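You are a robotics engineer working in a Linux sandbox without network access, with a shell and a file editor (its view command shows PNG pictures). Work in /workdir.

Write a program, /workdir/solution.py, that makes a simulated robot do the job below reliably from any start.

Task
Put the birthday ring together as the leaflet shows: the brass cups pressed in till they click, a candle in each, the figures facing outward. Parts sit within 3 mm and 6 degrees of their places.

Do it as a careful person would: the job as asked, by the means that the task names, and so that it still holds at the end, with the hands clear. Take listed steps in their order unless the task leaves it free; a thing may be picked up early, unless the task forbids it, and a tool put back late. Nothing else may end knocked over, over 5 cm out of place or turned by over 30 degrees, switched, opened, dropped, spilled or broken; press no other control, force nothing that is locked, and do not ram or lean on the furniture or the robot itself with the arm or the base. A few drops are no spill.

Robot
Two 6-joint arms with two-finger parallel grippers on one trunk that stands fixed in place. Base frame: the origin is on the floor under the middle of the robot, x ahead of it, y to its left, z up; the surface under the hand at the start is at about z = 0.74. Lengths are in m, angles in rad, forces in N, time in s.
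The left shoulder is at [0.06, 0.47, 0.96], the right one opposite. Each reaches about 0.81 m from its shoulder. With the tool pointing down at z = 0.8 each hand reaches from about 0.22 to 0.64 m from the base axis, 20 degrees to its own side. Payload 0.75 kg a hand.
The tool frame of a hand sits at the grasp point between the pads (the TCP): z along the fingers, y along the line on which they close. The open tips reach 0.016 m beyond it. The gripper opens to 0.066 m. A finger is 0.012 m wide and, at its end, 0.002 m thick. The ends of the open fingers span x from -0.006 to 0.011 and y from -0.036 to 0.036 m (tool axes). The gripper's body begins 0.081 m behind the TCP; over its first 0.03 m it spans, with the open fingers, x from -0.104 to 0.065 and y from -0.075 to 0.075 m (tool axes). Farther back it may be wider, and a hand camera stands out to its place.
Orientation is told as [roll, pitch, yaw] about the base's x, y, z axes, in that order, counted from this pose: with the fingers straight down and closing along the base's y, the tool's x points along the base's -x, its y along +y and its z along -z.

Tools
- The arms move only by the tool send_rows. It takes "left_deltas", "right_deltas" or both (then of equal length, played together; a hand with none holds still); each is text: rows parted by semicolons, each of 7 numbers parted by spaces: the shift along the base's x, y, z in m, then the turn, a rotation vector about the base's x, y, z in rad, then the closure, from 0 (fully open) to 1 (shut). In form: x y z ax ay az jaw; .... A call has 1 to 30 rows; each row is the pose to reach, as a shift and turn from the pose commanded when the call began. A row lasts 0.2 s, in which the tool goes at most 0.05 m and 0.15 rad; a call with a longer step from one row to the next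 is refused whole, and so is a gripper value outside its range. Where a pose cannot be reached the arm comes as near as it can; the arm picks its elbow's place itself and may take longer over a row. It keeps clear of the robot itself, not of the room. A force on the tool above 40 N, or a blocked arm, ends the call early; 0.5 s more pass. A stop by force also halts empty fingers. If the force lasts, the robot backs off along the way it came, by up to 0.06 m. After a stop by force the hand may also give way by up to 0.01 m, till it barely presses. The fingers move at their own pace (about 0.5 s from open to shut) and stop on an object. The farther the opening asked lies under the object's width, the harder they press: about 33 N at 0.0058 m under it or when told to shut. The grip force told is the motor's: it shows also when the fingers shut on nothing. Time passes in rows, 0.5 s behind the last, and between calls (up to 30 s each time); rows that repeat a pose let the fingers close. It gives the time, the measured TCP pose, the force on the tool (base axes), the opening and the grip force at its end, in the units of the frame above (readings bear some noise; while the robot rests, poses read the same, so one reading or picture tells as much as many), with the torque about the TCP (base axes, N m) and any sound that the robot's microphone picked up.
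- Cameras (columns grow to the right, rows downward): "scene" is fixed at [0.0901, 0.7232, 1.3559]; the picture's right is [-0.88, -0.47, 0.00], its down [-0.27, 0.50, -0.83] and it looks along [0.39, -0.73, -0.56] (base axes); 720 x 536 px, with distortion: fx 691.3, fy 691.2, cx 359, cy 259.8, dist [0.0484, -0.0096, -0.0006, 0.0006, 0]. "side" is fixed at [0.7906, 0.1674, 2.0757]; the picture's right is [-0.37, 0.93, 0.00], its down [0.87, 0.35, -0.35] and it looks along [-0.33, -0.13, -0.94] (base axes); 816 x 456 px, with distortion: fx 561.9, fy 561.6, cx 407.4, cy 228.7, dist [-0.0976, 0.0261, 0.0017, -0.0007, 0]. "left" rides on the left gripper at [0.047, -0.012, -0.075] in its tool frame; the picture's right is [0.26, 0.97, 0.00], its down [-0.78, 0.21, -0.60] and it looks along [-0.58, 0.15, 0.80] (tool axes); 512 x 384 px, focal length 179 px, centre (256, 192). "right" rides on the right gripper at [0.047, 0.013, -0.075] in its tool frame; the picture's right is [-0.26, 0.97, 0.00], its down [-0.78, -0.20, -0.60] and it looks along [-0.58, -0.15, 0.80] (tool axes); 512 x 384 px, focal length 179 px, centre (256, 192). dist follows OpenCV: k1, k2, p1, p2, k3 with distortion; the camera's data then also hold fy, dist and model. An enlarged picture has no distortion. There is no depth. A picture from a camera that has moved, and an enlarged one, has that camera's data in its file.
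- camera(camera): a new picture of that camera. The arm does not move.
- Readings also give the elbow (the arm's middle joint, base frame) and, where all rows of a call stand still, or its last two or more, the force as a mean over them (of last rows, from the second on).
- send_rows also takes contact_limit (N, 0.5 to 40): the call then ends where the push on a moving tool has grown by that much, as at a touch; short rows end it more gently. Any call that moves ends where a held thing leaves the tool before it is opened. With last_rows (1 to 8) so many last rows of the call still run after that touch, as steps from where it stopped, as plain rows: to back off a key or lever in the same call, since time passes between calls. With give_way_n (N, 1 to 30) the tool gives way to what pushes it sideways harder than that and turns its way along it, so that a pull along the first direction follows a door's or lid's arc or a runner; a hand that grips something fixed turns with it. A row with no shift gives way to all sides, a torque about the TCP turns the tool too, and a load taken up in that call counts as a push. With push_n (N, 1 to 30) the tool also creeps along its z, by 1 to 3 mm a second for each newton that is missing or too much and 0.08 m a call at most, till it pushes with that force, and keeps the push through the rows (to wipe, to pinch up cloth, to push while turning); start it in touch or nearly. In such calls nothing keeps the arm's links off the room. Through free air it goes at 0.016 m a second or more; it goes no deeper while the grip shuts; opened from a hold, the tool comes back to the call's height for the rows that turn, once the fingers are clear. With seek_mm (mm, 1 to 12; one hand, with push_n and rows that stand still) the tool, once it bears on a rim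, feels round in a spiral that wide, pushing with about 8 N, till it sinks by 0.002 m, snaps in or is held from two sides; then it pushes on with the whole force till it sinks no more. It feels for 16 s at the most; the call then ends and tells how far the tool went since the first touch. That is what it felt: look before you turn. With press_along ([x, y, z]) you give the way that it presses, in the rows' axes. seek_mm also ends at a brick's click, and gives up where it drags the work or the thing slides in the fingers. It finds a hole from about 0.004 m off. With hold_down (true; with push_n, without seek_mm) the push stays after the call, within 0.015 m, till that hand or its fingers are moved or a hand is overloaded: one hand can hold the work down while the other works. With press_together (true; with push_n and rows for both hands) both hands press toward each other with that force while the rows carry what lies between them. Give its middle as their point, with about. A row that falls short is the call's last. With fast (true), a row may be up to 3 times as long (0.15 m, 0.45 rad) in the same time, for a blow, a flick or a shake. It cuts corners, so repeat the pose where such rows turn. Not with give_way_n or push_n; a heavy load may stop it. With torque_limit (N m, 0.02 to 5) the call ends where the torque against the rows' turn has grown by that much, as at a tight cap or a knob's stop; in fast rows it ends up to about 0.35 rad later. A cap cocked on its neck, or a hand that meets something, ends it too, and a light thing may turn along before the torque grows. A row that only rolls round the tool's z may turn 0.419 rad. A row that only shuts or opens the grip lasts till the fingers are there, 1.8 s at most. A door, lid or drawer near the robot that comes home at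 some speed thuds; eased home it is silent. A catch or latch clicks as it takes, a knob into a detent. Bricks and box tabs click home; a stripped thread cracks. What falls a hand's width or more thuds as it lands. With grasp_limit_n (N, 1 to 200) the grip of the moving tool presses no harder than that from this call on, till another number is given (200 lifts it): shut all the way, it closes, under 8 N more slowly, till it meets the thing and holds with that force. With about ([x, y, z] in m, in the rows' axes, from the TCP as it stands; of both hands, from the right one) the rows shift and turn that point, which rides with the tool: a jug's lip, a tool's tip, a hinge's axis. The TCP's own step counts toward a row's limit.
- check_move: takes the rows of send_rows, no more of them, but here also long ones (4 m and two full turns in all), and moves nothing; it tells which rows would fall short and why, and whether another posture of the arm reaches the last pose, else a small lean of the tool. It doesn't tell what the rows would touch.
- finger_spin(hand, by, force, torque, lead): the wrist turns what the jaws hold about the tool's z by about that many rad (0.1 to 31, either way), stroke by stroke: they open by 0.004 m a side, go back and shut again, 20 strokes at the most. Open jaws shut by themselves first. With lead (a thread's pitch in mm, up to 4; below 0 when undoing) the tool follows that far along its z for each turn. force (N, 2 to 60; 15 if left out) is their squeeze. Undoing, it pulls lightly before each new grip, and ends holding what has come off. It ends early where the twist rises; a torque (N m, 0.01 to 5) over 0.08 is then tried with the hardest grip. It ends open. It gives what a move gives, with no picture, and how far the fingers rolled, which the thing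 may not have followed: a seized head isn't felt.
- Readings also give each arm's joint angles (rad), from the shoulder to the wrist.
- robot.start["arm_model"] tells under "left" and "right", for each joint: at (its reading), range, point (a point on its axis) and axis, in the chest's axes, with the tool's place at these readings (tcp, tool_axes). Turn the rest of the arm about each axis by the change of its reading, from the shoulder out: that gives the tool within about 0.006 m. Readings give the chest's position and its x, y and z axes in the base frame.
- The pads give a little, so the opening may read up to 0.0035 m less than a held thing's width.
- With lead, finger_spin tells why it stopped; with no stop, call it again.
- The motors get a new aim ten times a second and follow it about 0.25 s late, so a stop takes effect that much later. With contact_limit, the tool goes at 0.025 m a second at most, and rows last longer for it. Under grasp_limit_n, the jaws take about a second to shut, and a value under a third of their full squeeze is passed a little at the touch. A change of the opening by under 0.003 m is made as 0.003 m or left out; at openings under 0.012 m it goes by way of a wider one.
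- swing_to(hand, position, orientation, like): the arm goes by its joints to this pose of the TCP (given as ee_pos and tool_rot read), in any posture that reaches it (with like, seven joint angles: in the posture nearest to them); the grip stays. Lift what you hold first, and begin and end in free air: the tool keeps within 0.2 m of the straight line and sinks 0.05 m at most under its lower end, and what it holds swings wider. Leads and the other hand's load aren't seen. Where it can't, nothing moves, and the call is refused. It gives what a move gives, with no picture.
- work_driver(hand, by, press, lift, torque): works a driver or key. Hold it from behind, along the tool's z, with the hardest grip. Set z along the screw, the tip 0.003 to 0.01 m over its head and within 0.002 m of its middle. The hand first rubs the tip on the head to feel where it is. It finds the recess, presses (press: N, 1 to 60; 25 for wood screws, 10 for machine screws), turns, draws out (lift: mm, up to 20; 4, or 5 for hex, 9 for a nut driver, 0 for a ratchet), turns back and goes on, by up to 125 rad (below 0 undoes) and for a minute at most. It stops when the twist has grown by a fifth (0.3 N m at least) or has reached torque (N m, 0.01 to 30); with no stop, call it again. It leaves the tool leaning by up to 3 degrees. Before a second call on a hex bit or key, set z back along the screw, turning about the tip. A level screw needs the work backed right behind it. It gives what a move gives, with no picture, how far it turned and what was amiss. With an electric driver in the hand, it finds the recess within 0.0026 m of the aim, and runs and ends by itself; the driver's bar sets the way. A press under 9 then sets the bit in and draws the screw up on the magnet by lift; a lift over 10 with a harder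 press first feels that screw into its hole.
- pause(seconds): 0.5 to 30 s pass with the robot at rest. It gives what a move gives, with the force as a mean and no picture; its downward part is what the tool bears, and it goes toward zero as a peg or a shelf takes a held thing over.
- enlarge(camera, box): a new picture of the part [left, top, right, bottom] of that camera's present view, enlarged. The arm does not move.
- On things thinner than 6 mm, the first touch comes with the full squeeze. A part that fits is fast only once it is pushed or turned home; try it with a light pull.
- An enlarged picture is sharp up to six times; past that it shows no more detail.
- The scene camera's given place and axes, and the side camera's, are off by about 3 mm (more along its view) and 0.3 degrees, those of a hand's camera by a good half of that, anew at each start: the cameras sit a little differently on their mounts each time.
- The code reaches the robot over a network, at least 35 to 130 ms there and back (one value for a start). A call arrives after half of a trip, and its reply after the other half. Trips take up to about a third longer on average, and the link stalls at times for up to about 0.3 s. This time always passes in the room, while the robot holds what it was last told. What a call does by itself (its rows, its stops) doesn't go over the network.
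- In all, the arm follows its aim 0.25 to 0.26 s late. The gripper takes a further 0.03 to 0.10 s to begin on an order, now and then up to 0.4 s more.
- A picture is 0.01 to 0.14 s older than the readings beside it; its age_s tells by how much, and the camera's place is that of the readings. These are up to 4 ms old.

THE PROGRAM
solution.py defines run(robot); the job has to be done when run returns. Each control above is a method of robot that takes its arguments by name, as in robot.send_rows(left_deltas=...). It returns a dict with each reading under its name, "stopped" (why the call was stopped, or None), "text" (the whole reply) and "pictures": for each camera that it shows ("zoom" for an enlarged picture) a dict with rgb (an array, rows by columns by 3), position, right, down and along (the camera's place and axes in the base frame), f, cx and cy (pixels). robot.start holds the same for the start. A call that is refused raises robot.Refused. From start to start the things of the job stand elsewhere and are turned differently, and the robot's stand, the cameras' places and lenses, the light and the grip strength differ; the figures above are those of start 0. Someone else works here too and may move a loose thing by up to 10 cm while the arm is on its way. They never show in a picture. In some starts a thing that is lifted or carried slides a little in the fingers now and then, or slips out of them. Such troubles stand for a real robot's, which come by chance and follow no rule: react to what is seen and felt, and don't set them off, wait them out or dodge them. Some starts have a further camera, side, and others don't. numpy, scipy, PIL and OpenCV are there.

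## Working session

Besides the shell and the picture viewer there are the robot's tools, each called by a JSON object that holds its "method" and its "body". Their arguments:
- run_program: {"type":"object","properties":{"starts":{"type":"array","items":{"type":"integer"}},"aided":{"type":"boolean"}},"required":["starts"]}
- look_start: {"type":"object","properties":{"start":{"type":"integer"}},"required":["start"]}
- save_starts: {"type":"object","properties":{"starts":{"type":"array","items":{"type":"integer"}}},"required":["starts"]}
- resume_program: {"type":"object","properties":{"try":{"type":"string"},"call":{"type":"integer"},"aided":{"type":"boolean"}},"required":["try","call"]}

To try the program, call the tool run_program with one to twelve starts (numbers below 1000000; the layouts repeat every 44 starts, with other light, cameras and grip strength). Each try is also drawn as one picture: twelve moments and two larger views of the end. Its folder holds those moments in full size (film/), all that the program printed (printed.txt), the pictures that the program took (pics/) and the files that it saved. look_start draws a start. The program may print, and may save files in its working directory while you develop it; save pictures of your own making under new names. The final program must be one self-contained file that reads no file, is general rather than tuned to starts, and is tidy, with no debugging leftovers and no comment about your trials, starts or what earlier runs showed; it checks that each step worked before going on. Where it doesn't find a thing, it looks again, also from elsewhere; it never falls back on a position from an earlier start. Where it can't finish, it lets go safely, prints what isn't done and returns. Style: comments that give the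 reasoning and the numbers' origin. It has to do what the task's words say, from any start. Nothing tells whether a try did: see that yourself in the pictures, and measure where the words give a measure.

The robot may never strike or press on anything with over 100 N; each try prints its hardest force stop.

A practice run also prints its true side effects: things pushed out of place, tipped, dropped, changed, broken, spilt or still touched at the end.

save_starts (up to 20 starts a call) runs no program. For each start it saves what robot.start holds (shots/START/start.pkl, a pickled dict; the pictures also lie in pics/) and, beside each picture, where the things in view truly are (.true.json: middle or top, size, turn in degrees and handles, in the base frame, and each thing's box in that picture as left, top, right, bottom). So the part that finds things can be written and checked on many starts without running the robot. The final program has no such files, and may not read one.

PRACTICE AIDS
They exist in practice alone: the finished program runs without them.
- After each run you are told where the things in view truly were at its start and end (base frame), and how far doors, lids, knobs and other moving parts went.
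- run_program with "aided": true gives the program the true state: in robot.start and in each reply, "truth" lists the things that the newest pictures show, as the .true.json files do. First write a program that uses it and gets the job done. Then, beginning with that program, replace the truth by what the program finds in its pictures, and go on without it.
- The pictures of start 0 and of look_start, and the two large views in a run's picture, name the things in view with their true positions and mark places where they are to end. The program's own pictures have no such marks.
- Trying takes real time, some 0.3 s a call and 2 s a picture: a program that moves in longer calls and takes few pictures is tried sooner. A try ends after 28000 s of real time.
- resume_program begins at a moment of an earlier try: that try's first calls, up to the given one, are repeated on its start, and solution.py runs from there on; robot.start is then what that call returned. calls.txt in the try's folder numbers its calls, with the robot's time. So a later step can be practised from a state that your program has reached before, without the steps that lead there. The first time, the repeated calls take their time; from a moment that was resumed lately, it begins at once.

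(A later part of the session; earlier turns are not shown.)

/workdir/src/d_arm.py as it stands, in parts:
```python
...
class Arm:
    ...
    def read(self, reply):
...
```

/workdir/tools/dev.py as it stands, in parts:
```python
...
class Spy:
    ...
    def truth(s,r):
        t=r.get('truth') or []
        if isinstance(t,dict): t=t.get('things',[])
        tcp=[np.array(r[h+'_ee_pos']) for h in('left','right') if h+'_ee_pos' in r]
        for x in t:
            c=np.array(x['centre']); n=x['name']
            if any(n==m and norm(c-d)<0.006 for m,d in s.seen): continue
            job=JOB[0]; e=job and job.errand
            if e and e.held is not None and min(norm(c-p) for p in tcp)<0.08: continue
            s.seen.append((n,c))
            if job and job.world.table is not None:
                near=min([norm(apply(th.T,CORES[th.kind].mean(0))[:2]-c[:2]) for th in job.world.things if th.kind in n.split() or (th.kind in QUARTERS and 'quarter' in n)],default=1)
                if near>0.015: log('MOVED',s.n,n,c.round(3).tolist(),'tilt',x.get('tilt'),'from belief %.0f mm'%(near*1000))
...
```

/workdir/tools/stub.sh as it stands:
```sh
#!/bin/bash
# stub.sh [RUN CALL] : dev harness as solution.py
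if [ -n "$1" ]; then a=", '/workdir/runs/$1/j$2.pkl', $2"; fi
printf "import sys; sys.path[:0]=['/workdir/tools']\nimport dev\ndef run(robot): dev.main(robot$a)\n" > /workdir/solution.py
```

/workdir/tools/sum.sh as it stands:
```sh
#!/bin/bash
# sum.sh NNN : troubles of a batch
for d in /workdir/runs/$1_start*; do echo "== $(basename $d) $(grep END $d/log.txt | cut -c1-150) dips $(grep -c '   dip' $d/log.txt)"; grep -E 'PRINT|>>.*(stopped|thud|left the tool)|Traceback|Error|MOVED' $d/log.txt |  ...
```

```bash
cd /workdir && python3 - <<'E'
import re
p='tools/dev.py'; s=open(p).read()
s=s.replace("""        tcp=[np.array(r[h+'_ee_pos']) for h in('left','right') if h+'_ee_pos' in r]
""","""        tcp=s.tcp=[np.array(r[h+'_ee_pos']) for h in('left','right') if h+'_ee_pos' in r] or s.tcp
""").replace("    seen=[]\n","    seen=[]; tcp=[np.zeros(3)]\n")
open(p,'w').write(s)
E
tools/stub.sh; cat src/header.txt src/a_geometry.py src/b_shapes.py src/c_vision.py
```

```text
"""Puts the birthday ring together: four quarters, five cups, five candles and three figures.

The hands' own cameras do all the seeing. A first tour over the table finds the parts and shows how
far each arm truly lies from its readings. Then the leaflet's steps are done in their order, each as
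look, pick, look, place and look again; whatever has moved, slid or dropped is searched for anew.
"""
import contextlib
import itertools

import cv2
import numpy as np
from scipy import ndimage

MM = 1e-3
DEG = np.pi / 180
TABLE = 0.74                       # height of the table top, from the robot's data sheet
UP = np.array([0.0, 0.0, 1.0])
DOWN = np.diag([-1.0, 1.0, -1.0])  # tool axes with the fingers straight down


# ---------------------------------------------------------------- poses

def turn(vector):
    """Rotation matrix of a rotation vector."""
    return cv2.Rodrigues(np.asarray(vector, float))[0]


def turn_vector(R):
    """Rotation vector of a rotation matrix."""
    axis = 0.5 * np.array([R[2, 1] - R[1, 2], R[0, 2] - R[2, 0], R[1, 0] - R[0, 1]])
    sine, cosine = np.linalg.norm(axis), 0.5 * (np.trace(R) - 1)
    if cosine < -0.99:
        return cv2.Rodrigues(np.ascontiguousarray(R))[0].ravel()
    return axis * (np.arctan2(sine, cosine) / sine if sine > 1e-12 else 1.0)


def rotation(angle, i, j):
    """Rotations from axis i toward axis j, for one angle or an array of them."""
    R = np.tile(np.eye(3), np.shape(angle) + (1, 1))
    R[..., i, i] = R[..., j, j] = np.cos(angle)
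    R[..., j, i], R[..., i, j] = np.sin(angle), -np.sin(angle)
    return R


def rot_x(angle):
    return rotation(angle, 1, 2)


def rot_y(angle):
    return rotation(angle, 2, 0)


def rot_z(angle):
    return rotation(angle, 0, 1)


def pose(R=None, p=(0, 0, 0)):
    T = np.eye(4)
    if R is not None:
        T[:3, :3] = R
    T[:3, 3] = p
    return T


def inverse(T):
    return pose(T[:3, :3].T, -T[:3, :3].T @ T[:3, 3])


def apply(T, points):
    if T.ndim > 2:
        return points @ T[:, :3, :3].swapaxes(1, 2) + T[:, None, :3, 3]
    return np.asarray(points) @ T[:3, :3].T + T[:3, 3]


def shifted(T, shift):
    return pose(T[:3, :3], T[:3, 3] + shift)


def nudged(T, step):
    """T moved by a shift and a turn about its own origin, both in base axes."""
    return pose(turn(step[3:]) @ T[:3, :3], T[:3, 3] + step[:3])


def difference(T, origin):
    """The step for which nudged(origin, step) is T."""
    return np.r_[T[:3, 3] - origin[:3, 3], turn_vector(T[:3, :3] @ origin[:3, :3].T)]


def flat(x, y, yaw=0.0, z=TABLE):
    return pose(rot_z(yaw), (x, y, z))


def yaw_of(T):
    return np.arctan2(T[1, 0], T[0, 0])


def lean_of(T):
    """Angle between a thing's own z axis and the vertical."""
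    return np.arccos(np.clip(T[2, 2], -1, 1))


def wrap(angle):
    return (angle + np.pi) % (2 * np.pi) - np.pi


def unit(v):
    return v / np.maximum(np.linalg.norm(v, axis=-1, keepdims=True), 1e-12)


def norm(v):
    return np.linalg.norm(v, axis=-1)


def cross(a, b):
    return np.stack([a[..., 1] * b[..., 2] - a[..., 2] * b[..., 1],
                     a[..., 2] * b[..., 0] - a[..., 0] * b[..., 2],
                     a[..., 0] * b[..., 1] - a[..., 1] * b[..., 0]], -1)


def aligning(a, b):
    """The smallest rotation that takes the direction a to the direction b."""
    axis = cross(a, b)
    return turn(unit(axis) * np.arctan2(norm(axis), a @ b))
from a_geometry import *


# ---------------------------------------------------------------- shapes of the parts
# All sizes were measured in enlarged pictures of the parts. A part's origin lies under its
# middle, with z up. A quarter has y outward and its knob at +x; a figure's front faces -y.

class Solid:
    """A closed surface through a stack of rings, each running counter-clockwise."""

    def __init__(self, rings, colour):
        self.colour = colour
        self.rings = a = np.asarray(rings, float) * MM
        b = np.roll(a, -1, 1)
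        self.quads = np.stack([a[:-1], b[:-1], b[1:], a[1:]], 2)
        caps = [np.broadcast_to(sign * cross(a[i], b[i]).sum(0), a[:1].shape)
                for i, sign in ((0, -1), (-1, 1))]
        self.normals = unit(np.concatenate([caps[0], cross(b[1:] - a[:-1], a[1:] - b[:-1]), caps[1]]))
        self.middles = np.concatenate([a[:1], self.quads.mean(2), a[-1:]])

    def facing(self, eye):
        return ((eye - self.middles) * self.normals).sum(-1) > 0

    def contour(self, eye):
        """The edges between faces turned to the eye and faces turned away, solid on the left."""
        front = self.facing(eye)
        a, b = self.rings, np.roll(self.rings, -1, 1)
        above, below = front[1:] & ~front[:-1], front[:-1] & ~front[1:]
        side, before = front[1:-1], np.roll(front[1:-1], 1, 1)
        rising, falling = before & ~side, side & ~before
        return (np.concatenate([a[above], b[below], a[:-1][rising], a[1:][falling]]),
                np.concatenate([b[above], a[below], a[1:][rising], a[:-1][falling]]))


def arc(x, y, radius, start, end, count):
    angle = np.linspace(start, end, count) * DEG
    return np.c_[x + radius * np.cos(angle), y + radius * np.sin(angle)]


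def lathe(profile, colour):
    circle = arc(0, 0, 1, 0, 360, 33)[:-1]
    return Solid([np.c_[circle * r, np.full(len(circle), z)] for r, z in profile], colour)


def plate(outline, colour):
    """A figure's plate: its outline in x and z, 12 mm thick."""
    x, z = np.asarray(outline, float).T
    return Solid([np.c_[x, np.full(len(x), y), z] for y in (6.0, -6.0)], colour)


RING_RADIUS = 82 * MM              # the circle through the holes; the ring is 44 mm wide
RING_HEIGHT = 18 * MM
HOLES = np.array([[side * RING_RADIUS * np.sin(22.5 * DEG),
                   RING_RADIUS * (np.cos(22.5 * DEG) - 1), RING_HEIGHT] for side in (1, -1)])
HOLE_RADIUS = 8.25 * MM
CHAMFER = 0.8 * MM                 # on the upper edges of a quarter and of its holes
NEXT_QUARTER = pose(rot_z(np.pi / 2), (-RING_RADIUS, -RING_RADIUS, 0))
KNOB = (rot_z(45 * DEG) @ [82, -9, 0] - [0, 82, 0]) * MM
SOCKET = apply(NEXT_QUARTER, KNOB)


def quarter_outline(inset, gap=0.2, knob=7.5, neck=4.5, socket=8.0, slot=5.0, reach=9.0):
    """Outline in mm, drawn in the first quadrant round the ring's centre and then turned."""
    outer, inner, end = 104 - inset, 60 + inset, gap + inset
    knob, neck, socket, slot = knob - inset, neck - inset, socket + inset, slot + inset
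    a, b = np.arcsin(end / outer) / DEG, np.arcsin(end / inner) / DEG
    k, s = np.arcsin(neck / knob) / DEG, np.arcsin(slot / socket) / DEG
    points = np.vstack([
        arc(0, 0, outer, a, 90 - a, 31), [[end, 82 + slot]],
        arc(reach, 82, socket, 180 - s, s - 180, 19), [[end, 82 - slot]],
        arc(0, 0, inner, 90 - b, b, 23), [[82 - neck, end]],
        arc(82, -reach, knob, 90 + k, 450 - k, 19), [[82 + neck, end]]])
    return points @ rot_z(45 * DEG)[:2, :2].T - [0, 82]


def quarter_solids(colour):
    return [Solid([np.c_[o, np.full(len(o), z)] for o, z in
                   ((quarter_outline(0), 0), (quarter_outline(0), 17.2), (quarter_outline(0.8), 18))],
                  colour)]


def heart_outline():
    t = np.linspace(2.4, -2.4, 37)
    return np.c_[20.8 * np.sin(t) ** 3,
                 32.5 + 1.3 * (13 * np.cos(t) - 5 * np.cos(2 * t) - 2 * np.cos(3 * t) - np.cos(4 * t))]


def flower_outline():
    petals = [arc(12.7 * np.cos(a * DEG), 35.6 + 12.7 * np.sin(a * DEG), 8.7, a - 77, a + 77, 9)[:-1]
              for a in (-30, 30, 90, 150, 210)]
    return np.vstack(petals + [[[-8.5, 20.9], [-6.5, 17], [6.5, 17]]])


FIVE_OUTLINE = np.array([
    (7, 16.5), (10, 19.5), (12, 25), (12.5, 32), (12, 40), (10, 45.5), (7, 48), (3, 48.8), (0, 48.3),
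    (-2.2, 46.5), (-2.2, 52.6), (11, 52.6), (11, 62), (-11.7, 62), (-12, 36.5), (-2.3, 36.5),
    (-2, 38.5), (0, 40.3), (2.2, 38), (2.2, 25.5), (0, 23.2), (-2.2, 25.5), (-2.3, 32), (-12.5, 32),
    (-12.3, 24), (-10.5, 19.5), (-7, 16.5)])
# Turned parts are given by their radius at each height.
PEG = [(7, 0), (8, 1), (8, 11), (11, 11), (11, 14.5), (8, 17)]
CUP = [(7, 0), (8, 1), (8, 10), (10.5, 10), (12.5, 25)]
# How far each part goes into its hole, a candle into its cup, or a knob into its socket.
DEPTH = {"cup": 10 * MM, "candle": 15 * MM, "five": 11 * MM, "flower": 11 * MM, "heart": 11 * MM}
CUP_HEIGHT = 25 * MM
CUP_RIM, CUP_MOUTH, CUP_FLOOR = 12.5 * MM, 7.4 * MM, 6.3 * MM     # radii
CANDLE = [(5, 0), (6, 1.2), (6, 72), (2, 80)]

# A finger's cross-sections in the tool frame: z, x from and to, and y from and to beyond half
# the opening. They were fitted to the fingers' silhouettes in the hand cameras' pictures.
FINGER = np.array([(-72, -18, 17, 12, 27), (-58, -24, 20, 7.7, 28), (-50, -25, 29.5, 6.6, 25),
                   (-42, -22, 23.5, 5.2, 23), (-34, -17.5, 18.5, 4.1, 23), (0, -7.7, 12.7, 1.1, 7.1),
                   (16, -1, 7.3, 0.1, 1)])
OPEN = 66 * MM


def finger_solids(width, sections=FINGER):
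    solids = []
    for side in (1, -1):
        rings = []
        for z, x0, x1, *across in sections:
            y0, y1 = sorted(side * (width / 2 / MM + y) for y in across)
            rings.append([(x0, y0, z), (x1, y0, z), (x1, y1, z), (x0, y1, z)])
        solids.append(Solid(rings, "dark"))
    return solids


SOLIDS = {colour: quarter_solids(colour) for colour in ("blue", "green", "yellow", "red")}
SOLIDS.update(cup=[lathe(CUP, "brass")], candle=[lathe(CANDLE, "wax")],
              five=[plate(FIVE_OUTLINE, "purple"), lathe(PEG, "wood")],
              flower=[plate(flower_outline(), "orange"), lathe(PEG, "wood")],
              heart=[plate(heart_outline(), "pink"), lathe(PEG, "wood")],
              fingertips=finger_solids(OPEN, FINGER[-3:]))
QUARTERS = ("blue", "green", "yellow", "red")
FIGURES = ("five", "flower", "heart")
DEPTH.update(dict.fromkeys(QUARTERS, RING_HEIGHT))


def points_within(outline, spacing):
    """A grid of points (mm) that lie well inside an outline."""
    contour = np.asarray(outline, np.float32)
    steps = np.arange(-30, 31) * float(spacing)
    return np.array([(u, v) for u in steps for v in steps
                     if cv2.pointPolygonTest(contour, (u, v), True) > 1.5])


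def core_points(kind):
    """Points inside the coloured body of a part."""
    if kind in QUARTERS:
        return np.insert(points_within(quarter_outline(0), 8), 2, 10, axis=1) * MM
    if kind == "candle":
        return np.outer(np.arange(15, 68, 4), UP) * MM
    if kind == "cup":
        section = points_within(CUP + [(-r, z) for r, z in CUP[::-1]], 4)
        return np.vstack([np.insert(section, axis, 0, axis=1) for axis in (0, 1)]) * MM
    return np.insert(points_within(SOLIDS[kind][0].rings[0][:, ::2] / MM, 5), 1, 0, axis=1) * MM


def corners(kind):
    return np.vstack([solid.rings.reshape(-1, 3) for solid in SOLIDS[kind]])


def resting_poses(kind, on_ring=False):
    """The ways in which a part can rest on the table, upright first, or also on and in the ring."""
    tips = {"cup": (0, 80, 180), "candle": (0, 90)}.get(kind, (0,) if kind in QUARTERS else (0, 97, -97))
    poses = [pose(rot_x(tip * DEG)) for tip in tips]
    poses = [shifted(T, UP * (TABLE - apply(T, corners(kind))[:, 2].min())) for T in poses]
    if on_ring and kind not in QUARTERS:
        seat = RING_HEIGHT - DEPTH[kind] + (CUP_HEIGHT - DEPTH["cup"]) * (kind == "candle")
        poses += [shifted(T, UP * RING_HEIGHT) for T in poses] + [shifted(poses[0], UP * seat)]
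    if kind == "candle":
        poses[0][2, 3] += 5 * MM   # in its rack a candle stands on 5 mm of wood
    return poses


COUNTS = dict.fromkeys(QUARTERS + FIGURES, 1) | {"cup": 5, "candle": 5}
CORES = {kind: core_points(kind) for kind in COUNTS}
from b_shapes import *


# ---------------------------------------------------------------- pictures

# Hue and strength of each colour in the plane (log R/G, log B/G), with the table as white:
# hue, half width of the hue (degrees), and the strengths between which it is that colour.
COLOURS = {"blue": (134, 22, 0.20, 9), "green": (-138, 25, 0.20, 9), "yellow": (-78, 13, 0.36, 9),
           "red": (-2, 14, 0.36, 9), "brass": (-73, 15, 0.40, 9), "orange": (-48, 13, 0.48, 9),
           "pink": (17, 20, 0.20, 0.62), "purple": (63, 20, 0.22, 9), "wax": (-72, 11, 0.14, 0.42),
           "wood": (-58, 22, 0.16, 0.70)}


def chroma(rgb):
    level = np.log(rgb + 8.0)      # the 8 keeps the grain of dark pixels from counting as colour
    return level[..., 0] - level[..., 1], level[..., 2] - level[..., 1]


def likeness(rgb, colour):
    """How much white-balanced pixels look like a colour, from 0 to 1."""
    hue, width, weakest, strongest = COLOURS[colour]
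    a, b = chroma(rgb)
    strength = np.hypot(a, b)
    off = np.abs(wrap(np.arctan2(b, a) - hue * DEG)) / (width * DEG)
    return (np.clip(2.0 - 1.5 * off, 0, 1) * np.clip((strength / weakest - 0.7) / 0.6, 0, 1)
            * np.clip((1.15 - strength / strongest) / 0.3, 0, 1))


class View:
    """A picture with its camera; T takes camera axes (right, down, along) to the base frame."""

    def __init__(self, picture, white):
        self.T = pose(np.c_[picture["right"], picture["down"], picture["along"]], picture["position"])
        u, _, vt = np.linalg.svd(self.T[:3, :3])
        self.T[:3, :3] = u @ vt
        self.f = picture["f"]
        self.centre = np.array([picture["cx"], picture["cy"]]) - 0.5
        self.raw = np.asarray(picture["rgb"])
        self.size = np.array(self.raw.shape[1::-1])
        self.hidden = np.zeros(self.raw.shape[:2], np.uint8)
        self.balance(white)

    def balance(self, white):
        # Burnt-out pixels have lost the light's colour cast, so they are left as they are.
        rgb = cv2.GaussianBlur(self.raw.astype(np.float32), (0, 0), 0.6)
        burnt = np.clip((rgb.min(2, keepdims=True) - 205) / 45, 0, 1)
        self.rgb = (rgb / (white + burnt * (1 - white))).astype(np.float32)
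        self.maps = {}

    def likeness(self, colour):
        if colour not in self.maps:
            self.maps[colour] = (255 * likeness(self.rgb, colour)).astype(np.uint8)
        return self.maps[colour].astype(np.float32) / 255

    def project(self, points):
        local = (points - self.T[:3, 3]) @ self.T[:3, :3]
        return local[..., :2] / np.maximum(local[..., 2:], 0.003) * self.f + self.centre

    def depth(self, points):
        return (points - self.T[:3, 3]) @ self.T[:3, 2]

    def ray(self, pixels):
        d = (np.asarray(pixels, float) - self.centre) / self.f
        return np.concatenate([d, np.ones_like(d[..., :1])], -1) @ self.T[:3, :3].T

    def on_plane(self, pixels, z):
        d = self.ray(pixels)
        return self.T[:3, 3] + d * ((z - self.T[2, 3]) / np.minimum(d[..., 2:], -1e-3))

    def inside(self, pixels, border=0):
        return ((pixels >= border) & (pixels <= self.size - 1 - border)).all(-1)

    def sample(self, pixels, image=None):
        """The picture's values on a two-dimensional array of pixels."""
        return cv2.remap(self.rgb if image is None else image, pixels.astype(np.float32), None,
                         cv2.INTER_LINEAR, borderMode=cv2.BORDER_REPLICATE)

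    def lookup(self, mask, pixels):
        u, v = np.clip(np.rint(pixels), 0, self.size - 1).astype(int).T
        return mask[v, u] > 0

    def draw(self, solids, T):
        """The silhouette of solids at the pose T."""
        mask = np.zeros_like(self.hidden)
        eye = apply(inverse(T), self.T[:3, 3])
        for solid in solids:
            front = solid.facing(eye)
            corners = [solid.rings[i][None] for i in (0, -1) if front[i, 0]]
            for faces in corners + [solid.quads[front[1:-1]]]:
                points = apply(T, faces)
                points = points[(self.depth(points) > 0.003).all(-1)]
                pixels = np.rint(np.clip(self.project(points), -3000, 3000) * 8).astype(np.int32)
                shown = ((pixels.max(1) > 0) & (pixels.min(1) < 8 * self.size)).all(-1)
                for polygon in pixels[shown]:
                    cv2.fillPoly(mask, [polygon], 1, shift=3)
        return mask


def table_white(rgb):
    """The light's colour cast, taken from the commonest pale colour in a picture."""
    pixels = rgb[::3, ::3].reshape(-1, 3).astype(np.float32)
    pixels = pixels[(pixels.min(1) > 85) & (pixels.max(1) < 245)]
    if len(pixels) < 200:
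        return np.ones(3, np.float32)
    a, b = chroma(pixels)
    near = np.hypot(a - 0.04, b + 0.06) < 0.2
    for _ in range(4):
        if near.sum() < 100:
            return np.ones(3, np.float32)
        near = np.hypot(a - np.median(a[near]), b - np.median(b[near])) < 0.05
    return np.median(pixels[near] / pixels[near].mean(1, keepdims=True), 0)


# ---------------------------------------------------------------- fitting shapes to pictures

def spread(shift, tilt, axes=np.eye(3)):
    """Information matrix of a pose from its standard deviations along and about some axes."""
    blocks = [axes @ np.diag(1.0 / np.square(np.broadcast_to(s, 3))) @ axes.T for s in (shift, tilt)]
    return np.block([[blocks[0], np.zeros((3, 3))], [np.zeros((3, 3)), blocks[1]]])


class Body:
    """A shape whose pose is being fitted, with what was known of that pose before.

    Sunk is the length of its foot that may be hidden in a hole. Cups holds the poses, in a
    quarter's own frame, of the cups that sit in it.
    """

    def __init__(self, kind, T, prior, sunk=-1.0):
        self.kind, self.T, self.before, self.prior, self.sunk = kind, T.copy(), T.copy(), prior, sunk
        self.cups = []
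        self.count = self.matched = 0

    def pieces(self):
        return [self] + [Body("cup", self.T @ seat, None, DEPTH["cup"] + 0.5 * MM) for seat in self.cups]

    @property
    def score(self):
        """The share of the outline in view that lies on edges of the right colour."""
        return self.matched / max(self.count, 12)


def outline_points(view, body, cover, low_cover, spacing=4.0):
    """Points on a body's outline: places, outward normals in the picture, and their colours.

    Cover marks the pixels where something hides the body, low_cover where only its foot.
    """
    solids = SOLIDS[body.kind]
    eye = apply(inverse(body.T), view.T[:3, 3])
    own = view.draw(solids, body.T)
    found = []
    for solid in solids:
        a, b = (apply(body.T, ends) for ends in solid.contour(eye))
        keep = (view.depth(a) > 0.01) & (view.depth(b) > 0.01)
        a, b = a[keep], b[keep]
        along = view.project(b) - view.project(a)
        length = np.minimum(norm(along), 300)
        ends = np.cumsum(length)
        if len(ends) == 0 or ends[-1] < spacing:
            continue
        at = np.arange(spacing / 2, ends[-1], max(spacing, ends[-1] / 400))
        edge = np.searchsorted(ends, at)
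        points = b[edge] + (a - b)[edge] * ((ends[edge] - at) / length[edge])[:, None]
        normals = unit(along[edge])[:, ::-1] * [-1, 1]
        keep = (~view.lookup(own, view.project(points) + 2.0 * normals)
                & ((points - body.T[:3, 3]) @ body.T[:3, 2] > body.sunk))
        found.append((points[keep], normals[keep], solid.colour))
    if body.kind in QUARTERS:
        found += [hole_points(view, body.T, hole, spacing) for hole in HOLES]
    if body.kind == "cup" and eye[2] > 0.5 * norm(eye) and view.f / norm(eye) > 2500:
        found = cup_points(view, body.T, *found[0][:2], spacing)
    result = []
    for points, normals, colour in found:
        pixels = view.project(points)
        keep = (view.inside(pixels, 4) & ~view.lookup(cover, pixels)
                & ~(view.lookup(low_cover, pixels) & (points[:, 2] < TABLE + RING_HEIGHT - 4 * MM)))
        if keep.any():
            result.append((points[keep], normals[keep], colour))
    return result


def hole_points(view, T, hole, spacing):
    """The rim of a hole's dark bore, which on the near side may hide behind the chamfer."""
    eye = apply(inverse(T), view.T[:3, 3]) - hole
    size = view.f * HOLE_RADIUS / norm(eye)
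    if eye[2] < 0.3 * norm(eye) or size < 5 or view.depth(apply(T, hole)) < 0.02:
        return np.zeros((0, 3)), np.zeros((0, 2)), "dark"
    out = round_about(size, spacing)
    upper = (out @ eye - HOLE_RADIUS > eye[2])[:, None]
    local = hole + out * HOLE_RADIUS + np.where(upper, out * CHAMFER, -UP * CHAMFER)
    return *circle_points(view, T, local, out), "dark"


def cup_points(view, T, points, normals, spacing):
    """From close above, a cup's wall mirrors what lies round it, so only its edges tell: the rim,
    the mouth of its dark bore, and what shows of the bore's floor, which gives the tilt."""
    eye = apply(inverse(T), view.T[:3, 3])
    wall = apply(inverse(T), points)[:, 2] < CUP_HEIGHT - 0.5 * MM
    found = [(points[wall], normals[wall], "any")]
    for radius, depth, colour in ((CUP_RIM, 0, "any"), (CUP_MOUTH, 0, "dark"), (CUP_FLOOR, DEPTH["candle"], "any")):
        out = round_about(view.f * radius / norm(eye), spacing)
        local = out * radius + UP * (CUP_HEIGHT - depth)
        at_mouth = local + (eye - local) * depth / (eye[2] - local[0, 2])
        shown = (norm(at_mouth[:, :2]) < CUP_MOUTH - 0.6 * MM) | (depth == 0)
        found.append((*circle_points(view, T, local[shown], out[shown]), colour))
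    return found


def round_about(size, spacing):
    """Level directions that are evenly spaced round a circle of this radius in pixels."""
    angle = np.linspace(0, 2 * np.pi, int(np.clip(2 * np.pi * size / spacing, 8, 48)), endpoint=False)
    return np.c_[np.cos(angle), np.sin(angle), 0 * angle]


def circle_points(view, T, local, out):
    points = apply(T, local)
    along = view.project(apply(T, local + 0.1 * MM * cross(UP, out))) - view.project(points)
    return points, unit(along)[:, ::-1] * [-1, 1]


def find_edges(view, pixels, normals, colour, reach):
    """For each outline point, the distance along its normal to the best edge, and its quality."""
    half = 2
    step = max(reach / 24, 1.0)
    count = int(np.ceil(reach / step))
    t = np.arange(-count - half - 1, count + half + 2) * step
    line = pixels[:, None] + t[None, :, None] * normals[:, None]
    across = (normals[:, ::-1] * [-1, 1])[:, None]
    rgb = (view.sample(line - across) + view.sample(line) + view.sample(line + across)) / 3
    index = np.arange(half + 1, len(t) - half - 1)
    inner, outer = rgb[:, index - half], rgb[:, index + half]
    level = np.log(rgb + 12)
    slope = norm(level[:, index + 1] - level[:, index - 1])
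    strength = slope / (slope + 0.12)
    if colour == "any":
        quality = strength ** 2
    elif colour == "dark":
        fits = np.clip((np.log(outer.sum(-1) + 30) - np.log(inner.sum(-1) + 30)) / 0.25, 0, 1)
        quality = strength * fits
    else:
        like = likeness(rgb, colour)
        within = np.maximum(like[:, index - half], like[:, index - half - 1])
        beyond = np.minimum(like[:, index + half], like[:, index + half + 1])
        # Against a background of a like colour only the edge itself tells, so it counts less.
        quality = strength * within * (1 - 0.7 * beyond)
    best = np.argmax(quality * (1 - 0.35 * (t[index] / (count * step)) ** 2), 1)
    rows = np.arange(len(best))
    # The edge lies where the blend from the inner to the outer colour changes fastest.
    blend = (rgb * unit(outer - inner)[rows, best][:, None]).sum(-1)
    rise = np.maximum(np.diff(blend, axis=1), 0)
    window = index[best][:, None] + np.arange(-half, half)
    weight = rise[rows[:, None], window] ** 2 + 1e-9
    offset = ((t[window] + step / 2) * weight).sum(1) / weight.sum(1)
    return offset, quality[rows, best]


def fit(views, bodies, camera_prior=None, others=(), reaches=(12, 6, 3, 3)):
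    """Move the bodies, and the camera if it has a prior, till outlines lie on the edges seen.

    With a camera prior, all views come from one place. The search narrows through reaches (pixels).
    Others are (kind, pose) of things that may stand in front. Returns the information matrix.
    """
    start = views[0].T.copy()
    size = 6 * (len(bodies) + 1)
    for reach in reaches:
        matches = []
        for view in views:
            eye = view.T[:3, 3]
            things = [(piece, body) for body in bodies for piece in body.pieces()]
            things += [(Body(kind, T, None), None) for kind, T in others]
            things.sort(key=lambda thing: nearness(thing[0], eye))
            cover = view.hidden.copy()
            masks = [view.draw(SOLIDS[piece.kind], piece.T) for piece, _ in things]
            low = [lies_low(piece) for piece, _ in things]
            for i, (piece, body) in enumerate(things):
                if body is not None:
                    low_cover = sum((mask for j, mask in enumerate(masks) if low[i] and low[j] and j != i),
                                    np.zeros_like(cover))
                    for points, normals, colour in outline_points(view, piece, cover, low_cover):
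                        pixels = view.project(points)
                        offset, quality = find_edges(view, pixels, normals, colour, reach)
                        matches.append((view, body, apply(inverse(body.T), points), normals,
                                        pixels + offset[:, None] * normals, quality))
                if not low[i]:
                    cover |= cv2.dilate(masks[i], np.ones((5, 5), np.uint8))
        for softness in (0.6, 0.3, 0.15):
            H, g = np.zeros((size, size)), np.zeros(size)
            H[:6, :6] = np.eye(6) * 1e14 if camera_prior is None else camera_prior
            g[:6] = -H[:6, :6] @ difference(views[0].T, start)
            for i, body in enumerate(bodies):
                k = slice(6 * i + 6, 6 * i + 12)
                H[k, k], g[k] = body.prior, -body.prior @ difference(body.T, body.before)
                body.count = body.matched = 0
            for view, body, local, normals, edges, quality in matches:
                points = apply(body.T, local)
                pixels = view.project(points)
                miss = ((edges - pixels) * normals).sum(1)
                slant = ((pixels - view.centre) * normals).sum(1, keepdims=True)
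                push = np.c_[normals * view.f, -slant] @ view.T[:3, :3].T / view.depth(points)[:, None]
                J = np.c_[-push, -cross(points - view.T[:3, 3], push),
                          push, cross(points - body.T[:3, 3], push)]
                # An edge is good to about a pixel, and a shape to 0.2 mm; neighbours err alike.
                grain = np.hypot(0.7, 0.2 * MM * view.f / view.depth(points))
                scale = np.maximum(grain, softness * reach)
                weight = (np.clip((quality - 0.08) / 0.3, 0, 1) / (1 + (miss / scale) ** 2) ** 2
                          / (2 * scale) ** 2)
                # Glare and rounded edges make a whole outline up to 0.3 mm too wide or narrow,
                # which must not be taken for distance; so what that explains is left out.
                swell = 0.25 * MM * view.f / view.depth(points)
                weighted = J.T * weight
                weighted -= np.outer(weighted @ swell, weight * swell) / (1 + weight @ swell ** 2)
                k = np.r_[0:6, 6 * bodies.index(body) + 6 + np.arange(6)]
                H[np.ix_(k, k)] += weighted @ J
                g[k] += weighted @ miss
                body.count += len(miss)
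                body.matched += int(((np.abs(miss) < 2 * grain) & (quality > 0.15)).sum())
            step = np.linalg.solve(H, g)
            if camera_prior is not None:
                camera = nudged(views[0].T, step[:6])
                for view in views:
                    view.T = camera
            for i, body in enumerate(bodies):
                body.T = nudged(body.T, step[6 * i + 6:6 * i + 12])
    return H


def lies_low(body):
    return body.kind in QUARTERS and body.T[2, 3] < TABLE + 4 * MM


def nearness(body, eye):
    """Sorts things from front to back; quarters on the table lie under everything else."""
    if lies_low(body):
        return 10.0
    return norm(body.T[:2, 3] - eye[:2]) - 5 * max(body.T[2, 3] - TABLE, 0)
```

{"method": "run_program", "body": {"starts": [6,7], "aided": true}}

```text
start 6: the program ran to its end; ended at 1015 s after 649 calls; force stops 0; side effects: none; picture: runs/032_start6/film.png
truly, at the start (base frame, m): ring quarter middle [0.447, 0.096, 0.749], turned 159.0 degrees; ring quarter middle [0.461, 0.261, 0.749], turned 33.0 degrees; ring quarter middle [0.271, 0.007, 0.749], turned -62.0 degrees; ring quarter middle [0.287, 0.319, 0.749], turned 144.0 degrees; birthday candle middle [0.531, -0.083, 0.785], turned 168.0 degrees; birthday candle middle [0.523, -0.121, 0.785], turned 168.0 degrees; birthday candle middle [0.515, -0.159, 0.785], turned 168.0 degrees; birthday candle middle [0.507, -0.197, 0.785], turned 168.0 degrees; birthday candle middle [0.499, -0.235, 0.785], turned 168.0 degrees; heart figure middle [0.342, -0.258, 0.764], turned -23.0 degrees; flower figure middle [0.351, -0.152, 0.768], turned 74.0 degrees; five figure middle [0.375, -0.042, 0.771], turned -43.0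 degrees; brass candle cup middle [0.268, 0.167, 0.752], turned -110.0 degrees; brass candle cup middle [0.259, -0.177, 0.752], turned 36.0 degrees; brass candle cup middle [0.224, -0.119, 0.752], turned 100.0 degrees; brass candle cup middle [0.447, -0.017, 0.752], turned -34.0 degrees
truly, at the end (base frame, m): ring quarter middle [0.344, 0.052, 0.749], turned -28.0 degrees; ring quarter middle [0.245, 0.021, 0.749], turned 63.0 degrees; ring quarter middle [0.277, -0.08, 0.749], turned 152.0 degrees; ring quarter middle [0.376, -0.048, 0.749], turned -117.0 degrees; birthday candle middle [0.373, 0.04, 0.798], turned 150.0 degrees; birthday candle middle [0.257, 0.05, 0.798], turned 162.0 degrees; birthday candle middle [0.229, -0.006, 0.798], turned 132.0 degrees; birthday candle middle [0.304, -0.097, 0.798], turned 162.0 degrees; birthday candle middle [0.364, -0.078, 0.798], turned -167.0 degrees; heart figure middle [0.393, -0.021, 0.771], turned 85.0 degrees; flower figure middle [0.318, 0.07, 0.775], turned -5.0 degrees; five figure middle [0.248, -0.068, 0.778], turned -53.0 degrees; brass candle cup middle [0.257, 0.05, 0.761], turned -141.0 degrees; brass candle cup middle [0.304, -0.097, 0.761], turned 101.0 degrees; brass candle cup middle [0.229, -0.006, 0.761], turned 101.0 degrees; brass candle cup middle [0.373, 0.039, 0.761], turned -38.0 degrees
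undone 0

start 7: the program ran to its end; ended at 1274 s after 882 calls; force stops 0; side effects: none; picture: runs/032_start7/film.png
truly, at the start (base frame, m): ring quarter middle [0.536, -0.005, 0.749], turned 82.0 degrees; ring quarter middle [0.594, 0.185, 0.749], turned -99.0 degrees; ring quarter middle [0.361, 0.167, 0.749], turned -82.0 degrees; ring quarter middle [0.474, 0.174, 0.749], turned -93.0 degrees; birthday candle middle [0.632, -0.198, 0.785], turned 178.0 degrees; birthday candle middle [0.63, -0.237, 0.785], turned 178.0 degrees; birthday candle middle [0.629, -0.276, 0.785], turned 178.0 degrees; birthday candle middle [0.627, -0.315, 0.785], turned 178.0 degrees; birthday candle middle [0.626, -0.354, 0.785], turned 178.0 degrees; heart figure middle [0.568, -0.305, 0.764], turned 121.0 degrees; flower figure middle [0.545, -0.135, 0.768], turned 15.0 degrees; five figure middle [0.442, -0.27, 0.771], turned -47.0 degrees; brass candle cup middle [0.387, -0.055, 0.752], turned -79.0 degrees; brass candle cup middle [0.341, -0.209, 0.752], turned 79.0 degrees; brass candle cup middle [0.39, -0.268, 0.752], turned 9.0 degrees; brass candle cup middle [0.4, 0.046, 0.752], turned -15.0 degrees
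truly, at the end (base frame, m): ring quarter middle [0.43, -0.13, 0.749], turned 174.0 degrees; ring quarter middle [0.511, -0.064, 0.749], turned -96.0 degrees; ring quarter middle [0.446, 0.017, 0.749], turned -6.0 degrees; ring quarter middle [0.365, -0.049, 0.749], turned 84.0 degrees; birthday candle middle [0.398, -0.129, 0.798], turned 32.0 degrees; birthday candle middle [0.509, -0.096, 0.798], turned -103.0 degrees; birthday candle middle [0.517, -0.033, 0.798], turned -104.0 degrees; birthday candle middle [0.415, 0.023, 0.798], turned -103.0 degrees; birthday candle middle [0.366, -0.018, 0.798], turned -150.0 degrees; heart figure middle [0.359, -0.08, 0.771], turned -72.0 degrees; flower figure middle [0.461, -0.135, 0.775], turned 18.0 degrees; five figure middle [0.477, 0.017, 0.778], turned 152.0 degrees; brass candle cup middle [0.415, 0.023, 0.761], turned -2.0 degrees; brass candle cup middle [0.398, -0.129, 0.761], turned 87.0 degrees; brass candle cup middle [0.51, -0.095, 0.761], turned 25.0 degrees; brass candle cup middle [0.517, -0.033, 0.761], turned -16.0 degrees
undone 0
```

```bash
cd /workdir && tools/sum.sh 032 40; cat src/d_arm.py
```

```text
== 032_start6 END 649 t 1015.1 cpu 55 [] dips 30
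      1 MOVED 146 ring quarter [0.414, -0.351, 0.749] tilt 0 from belief 38 mm
      1     >> 146 send_rows stopped in row 6 (right hand): the held thing left the tool; the commanded pose is now the measured one
      1  the yellow quarter slipped out of the fingers.
      1 MOVED 235 brass candle cup [0.443, 0.041, 0.752] tilt 0 from belief 62 mm
      1 MOVED 236 brass candle cup [0.443, 0.047, 0.753] tilt 0 from belief 68 mm
      1  the cup is not where it was.
      1 MOVED 429 ring quarter [0.373, -0.05, 0.749] tilt 0 from belief 17 mm
== 032_start7 END 882 t 1274.3 cpu 55 [] dips 40
      1 MOVED 122 ring quarter [0.54, 0.222, 0.749] tilt 0 from belief 65 mm
      1     >> 122 send_rows stopped in row 7 (left hand): the held thing left the tool; the commanded pose is now the measured one
      1  the green quarter slipped out of the fingers.
      1 MOVED 141 ring quarter [0.572, 0.155, 0.749] tilt 0 from belief 71 mm
      1  the green quarter is not where it was.
      1  the five does not go in.
      1  the five cannot be read.
from c_vision import *


# ---------------------------------------------------------------- the arms
# Link lengths, joint ranges and the camera's mount are those of robot.start["arm_model"] and of
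# the data sheet. The left arm is the mirror image of the right one.

UPPER_ARM, FOREARM, WRIST = 0.30585, 0.300, 0.1997
ELBOW_CRANK = 0.19595              # the upper arm's own bend
MOUNT = pose(np.array([[-0.2560, -0.7758, -0.5767], [0.9667, -0.2055, -0.1527],
                       [0.0, -0.5966, 0.8025]]), (0.0472, 0.01245, -0.0755))
# Inside the joints' ranges, and clear of a straight elbow or wrist: with the elbow under 0.75 rad
# its friction alone reads as nearly the 40 N that stop a move.
LOWEST = np.array([-1.3, -1.0, 0.75, -2.2, 0.3, -2.98])
HIGHEST = np.array([2.0, 1.18, 2.7, 2.2, 2.14, 2.98])
EASY_ELBOW = 0.9                   # bent this far, the elbow's friction reads as 30 N at the most
# Friction keeps each joint this far behind its aim (rad), and the arm hangs this far under it,
# with the wrist 0.45 m out. At the shoulder both grow with the reach, by the second row a metre.
DRAG = np.array([[2.5, 21.0, 10.0, 2.5, 5.5, 4.0], [0, 24.0, 0, 0, 0, 0]]) * 1e-3
SAG = np.array([[0.0, 23.0, 6.0, 0.0, 0.5, 0.0], [0, 53.0, 0, 0, 0, 0]]) * 1e-3
# The torque with which each joint follows its aim (N m per rad), from its lag under a push. The
# elbow's friction bears half of what comes on it, so it counts as twice as stiff as it is.
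STIFFNESS = np.array([43.0, 265.0, 450.0, 24.0, 45.0, 10.0])


class Trouble(Exception):
    """A step did not go as planned; the text says how."""


class Arm:
    """One arm. Poses are true ones, as far as errors holds what its readings get wrong."""

    def __init__(self, robot, name):
        self.robot, self.name = robot, name
        self.side = 1 if name == "right" else -1
        self.shoulder = np.array([0.06, -0.47 * self.side, 0.96])
        mirror = np.diag([1.0, self.side, 1.0, 1.0])
        self.mount = mirror @ MOUNT @ np.diag([self.side, 1.0, 1.0, 1.0])
        self.calibrate(np.zeros(18))
        self.drag, self.sag = DRAG.copy(), SAG.copy()
        self.white = np.ones(3, np.float32)
        self.jaw, self.clicked = 0.0, False
        self.frame = robot.start["pictures"][name]     # a whole picture, for the camera's lens
        self.read(robot.start)
        self.aim, self.stop = self.q, None

    def calibrate(self, errors):
        """Errors: six of the joints' zeros, six of the shoulder's pose, six of the camera's."""
        self.errors = errors
        self.base = nudged(pose(None, self.shoulder), errors[6:12]) @ pose(None, -self.shoulder)
        self.eye = nudged(self.mount, errors[12:])

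    def reading(self, q):
        """The tool's pose that the robot reads, or is told, at these joint angles."""
        waist = rot_z(self.side * q[0])
        forearm = waist @ rot_y(q[1] + q[2])
        R = forearm @ rot_z(self.side * q[3]) @ rot_y(q[4]) @ rot_z(self.side * q[5])
        elbow = self.shoulder + waist @ rot_y(q[1] + ELBOW_CRANK)[:, 2] * UPPER_ARM
        return pose(R, elbow + forearm[:, 2] * FOREARM + R[:, 2] * WRIST)

    def angles(self, T, elbow=ELBOW_CRANK):
        """The inverse of reading, elbow up; the wrist stays in the reach of this elbow angle."""
        x, y, z = (T[..., :3, 3] - T[..., :3, 2] * WRIST - self.shoulder).T
        reach = UPPER_ARM ** 2 + FOREARM ** 2 + 2 * UPPER_ARM * FOREARM * np.cos(elbow - ELBOW_CRANK)
        waist, out = np.arctan2(y, x), np.minimum(np.hypot(x, y), np.sqrt(np.abs(reach - z ** 2)))
        cosine = (out ** 2 + z ** 2 - UPPER_ARM ** 2 - FOREARM ** 2) / (2 * UPPER_ARM * FOREARM)
        bend = np.arccos(np.clip(cosine, -1, 1))
        rise = np.arctan2(out, z) - np.arctan2(FOREARM * np.sin(bend), UPPER_ARM + FOREARM * np.cos(bend))
        M = rot_y(-rise - bend) @ rot_z(-waist) @ T[..., :3, :3]
        return np.stack([self.side * waist, rise - ELBOW_CRANK, bend + ELBOW_CRANK,
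                         self.side * np.arctan2(M[..., 1, 2], M[..., 0, 2]),
                         np.arccos(np.clip(M[..., 2, 2], -1, 1)),
                         self.side * np.arctan2(M[..., 2, 1], -M[..., 2, 0])], -1)

    def tool(self, q):
        return self.base @ self.reading(q + self.errors[:6])

    def joints(self, T, elbow=0.5):
        q = self.angles(inverse(self.base) @ T, elbow + self.errors[2]) - self.errors[:6]
        q[..., 5] = wrap(q[..., 5])
        return q

    def reaches(self, T, margin=0.0):
        q = self.joints(T)
        return ((q >= LOWEST + margin) & (q <= HIGHEST - margin)).all(-1)

    @property
    def T(self):
        return self.tool(self.q)

    def read(self, reply):
        # The pose is told in finer steps than the joints are, so the joints are taken from it.
        roll, pitch, yaw = reply[self.name + "_tool_rot"]
        self.q = self.angles(pose(rot_z(yaw) @ rot_y(pitch) @ rot_x(roll) @ DOWN,
                                  reply[self.name + "_ee_pos"]))
        self.width = reply[self.name + "_gripper_width"]
        self.clicked |= any(sound in str(reply.get("heard")) for sound in ("snap", "click"))
        self.reply = reply

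    def swing(self, q):
        """Aim at these joint angles in absolute terms, which rows, being relative, cannot do."""
        T = self.reading(q)
        R = T[:3, :3] @ DOWN
        angles = [np.arctan2(R[2, 1], R[2, 2]), -np.arcsin(R[2, 0]), np.arctan2(R[1, 0], R[0, 0])]
        try:
            self.read(self.robot.swing_to(hand=self.name, position=T[:3, 3].tolist(),
                                          orientation=[float(a) for a in angles],
                                          like=np.insert(q, 2, 0.0).tolist()))
        except self.robot.Refused:
            q = self.q
        self.aim = self.q if self.reply["stopped"] else q

    def play(self, aims):
        """Send the joints through these aims. Returns whether they ran without a stop."""
        steps = []
        for aim in aims:
            last = steps[-1] if steps else self.aim
            step = difference(self.reading(aim), self.reading(last))
            count = int(max(norm(step[:3]) / 0.036, norm(step[3:]) / 0.12)) + 1
            steps += [last + (aim - last) * (i + 1) / count for i in range(count)]
        for first in range(0, len(steps), 24):
            chunk, origin = steps[first:first + 24], self.reading(self.aim)
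            rows = "; ".join(" ".join(f"{v:.5f}" for v in (*difference(self.reading(q), origin), self.jaw))
                             for q in chunk)
            self.read(self.robot.send_rows(**{self.name + "_deltas": rows}))
            self.aim, self.stop = chunk[-1], self.reply["stopped"]
            if self.stop:
                # A stop leaves the aim somewhere along the rows, so it is set anew.
                self.swing(self.aim_for(np.zeros(6)))
                return False
        return True

    def lag(self, q, way):
        """How far each joint's aim is from it while it turns this way (1 or -1) or rests (0)."""
        out = UPPER_ARM * np.sin(q[1] + ELBOW_CRANK) + FOREARM * np.sin(q[1] + q[2])
        return np.array([1, out - 0.45]) @ (way * self.drag - self.sag)

    def follow(self, path):
        """Move the joints along a path, aiming ahead of it by what their friction holds back."""
        path = np.array(path)
        moves = np.diff(np.vstack([self.q, path]), axis=0)
        way, travelled, aims = np.zeros(6), np.zeros(6), []
        for q, move in zip(path, moves):
            # A joint turns about only for more than the 1.5 mrad step of its encoder.
            travelled = np.where(move * travelled < 0, move, travelled + move)
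            way = np.where(np.abs(travelled) > 1.2e-3, np.sign(travelled), way)
            aims.append(q + self.lag(q, way))
        # The slack is taken up first, so that all joints set off together.
        first = path[min(2, len(path) - 1)] - self.q
        if not self.play([self.q + self.lag(self.q, np.sign(first) * (np.abs(first) > 1.2e-3))] + aims):
            return False
        # Each arm has its own friction, which is learnt a little from every move.
        more = np.clip(self.aim - self.q - self.lag(self.q, way), -DRAG[0], DRAG[0]) * np.abs(way)
        self.drag[0] += 0.12 * more * way
        self.sag[0] -= 0.12 * more
        return True

    def line(self, start, end, step=0.02, elbow=0.5):
        """Joint angles along a straight line between two poses, as near as the arm reaches."""
        whole = difference(end, start)
        count = int(max(norm(whole[:3]) / step, norm(whole[3:]) / 0.1)) + 1
        poses = np.array([nudged(start, whole * (i + 1) / count) for i in range(count)])
        return list(np.clip(self.joints(poses, elbow), LOWEST - 0.08, HIGHEST + 0.04))

    def upward(self, T, height, step=0.02):
        """A line straight up, but drawn in by some millimetres where it would stretch the elbow."""
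        return self.line(T, shifted(T, UP * height), step, min(self.joints(T)[2], EASY_ELBOW))

    def glide(self, T, step=0.02):
        return self.follow(self.line(self.T, T, step))

    def lift(self, height):
        return self.follow(self.upward(self.T, height, 0.006))

    def slopes(self, point):
        """How a point of the tool moves, and how the tool turns, with each joint."""
        at = pose(None, point)
        return np.array([difference(self.tool(self.q + step) @ at, self.T @ at)
                         for step in np.eye(6) * 1e-5]).T / 1e-5

    def aim_for(self, step):
        """The aim for a small step; joints that are to stay aim at the middle of their slack."""
        return self.q + step + self.lag(self.q, np.sign(step))

    def nudge(self, step, still=()):
        """A correction. A joint that rests further behind its aim than expected has that much more
        friction, so the step is added to that aim. The joints named as still keep theirs."""
        aim = self.aim_for(step)
        aim = np.where((self.aim + step - aim) * step > 0, self.aim + step, aim)
        aim[list(still)] = self.aim[list(still)]
        return self.play([aim])

    def relax(self):
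        return self.play([self.aim_for(np.zeros(6))])

    def dip(self, T, point, span=0.0):
        """Lower a point of the tool through where it is at the pose T, true to about 0.7 mm.

        Joints that set off together stick and slip by a millimetre or two. So the waist and the
        elbow line up 7 mm higher, and the shoulder alone goes down. A feature that spans some
        length has to be turned right as well.
        """
        hover = self.joints(T)
        hover[1] += 7 * MM / self.slopes(point)[2, 1]
        if not self.follow(list(np.linspace(self.q, hover, 5)[1:])):
            return False
        at, used = pose(None, point), [0, 1, 2, 5][:3 + (span > 0)]
        for nudges_left in range(7, -1, -1):
            J, miss = self.slopes(point), difference(T @ at, self.T @ at)
            left = miss - J[:, 1] * miss[2] / J[2, 1]
            if norm(left[:2]) + span * abs(left[5]) < 0.6 * MM + span * 0.004 or not nudges_left:
                break
            step = np.zeros(6)
            step[used] = np.linalg.solve(J[np.ix_(used, used)], miss[used])
            if not self.nudge(step * (np.abs(step) > [0.0005, 0, 0.001, 0, 0, 0.002]), still=[1]):
                return False
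        aim = self.aim_for(np.eye(6)[1] * (miss[2] - 3 * MM) / J[2, 1])
        return self.play([(self.aim + aim) / 2, aim])

    def sink(self, depth):
        """Go straight down, giving way sideways, till something bears the tool or by this depth.

        The arm gives 0.3 mm a newton near its shoulder and 1.2 mm far out; no step presses with
        more than 11 N.
        """
        floor = self.T[2, 3] - depth
        stride = min(8 * MM, 11 * (self.slopes(np.zeros(3))[2] ** 2 / STIFFNESS).sum())
        while self.T[2, 3] > floor:
            before = self.T
            step = self.joints(shifted(before, -UP * stride)) - self.q
            aim = self.aim_for(step * [0, 1, 0, 0, 0, 0]) + step * [1, 0, 1, 1, 1, 1]
            if not self.play([aim - step / 2, aim]):
                return False
            if before[2, 3] - self.T[2, 3] < 0.375 * stride:
                break
        return True

    def press(self, point, force):
        """Press a point of the tool straight down with a force, and ease off again."""
        step = self.slopes(point)[:3].T @ (-UP * force) / STIFFNESS
        touch = self.aim_for(step * [0, 1, 0, 0, 0, 0]) - step * [0, 1, 0, 0, 0, 0]
        self.play([touch + step * share for share in (0.2, 0.4, 0.6, 0.8, 1, 1, 1, 1, 0.5, 0)])

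    def set_jaw(self, width):
        self.jaw = float(np.clip(1 - width / OPEN, 0, 1))
        return self.play([self.aim])

    def picture(self, box):
        return self.robot.enlarge(camera=self.name, box=[int(v) for v in box])["pictures"]["zoom"]

    def wide_view(self):
        """The upper half of the camera's view, which the fingers leave free, at twice the size."""
        left, right = self.picture((0, 0, 256, 192)), self.picture((256, 0, 512, 192))
        return HandView(self, dict(left, rgb=np.hstack([left["rgb"], right["rgb"]])))

    def close_view(self, points, border=12 * MM):
        """A picture enlarged, by four times at most, to what lies round these points."""
        local = apply(inverse(self.T @ self.eye), points)
        depth = np.maximum(local[:, 2:], 0.03)
        f, centre, size = self.frame["f"], [self.frame["cx"], self.frame["cy"]], np.array([512, 384])
        low = np.clip(((local[:, :2] - border) / depth * f).min(0) + centre, 0, size)
        high = np.clip(((local[:, :2] + border) / depth * f).max(0) + centre, 0, size)
        extent = np.ceil(128 * max(((high - low) / size).max(), 0.25)) * np.array([4, 3])
        corner = np.clip(np.rint((low + high - extent) / 2), 0, size - extent)
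        return HandView(self, self.picture((*corner, *(corner + extent))))


def evenly(start, end):
    """Joint angles that go evenly from start to end."""
    count = int((np.abs(end - start) / [0.05, 0.05, 0.05, 0.09, 0.09, 0.09]).max()) + 1
    return list(np.linspace(start, end, count + 1)[1:])


class HandView(View):
    """A picture from a hand's camera, in which the fingers hide their part."""

    def __init__(self, arm, picture):
        super().__init__(picture, arm.white)
        self.arm, self.q, self.width = arm, arm.q, arm.width
        self.place()

    def place(self):
        """Put the camera where the arm's calibration has it."""
        tool = self.arm.tool(self.q)
        self.T = tool @ self.arm.eye
        fingers = self.draw(finger_solids(self.width), tool)
        self.hidden = cv2.dilate(fingers, np.ones((2 * int(self.f / 90) + 1,) * 2, np.uint8))

    @property
    def tool(self):
        """The tool's pose that goes with the camera's, which a fit may have corrected."""
        return self.T @ inverse(self.arm.eye)


def tool_axes(yaw, lean=0.0, toward=0.0):
    """Fingers down with the camera behind them as seen along yaw, then leant to point toward."""
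    return turn(lean * np.array([np.sin(toward), -np.cos(toward), 0])) @ rot_z(yaw) @ DOWN
```

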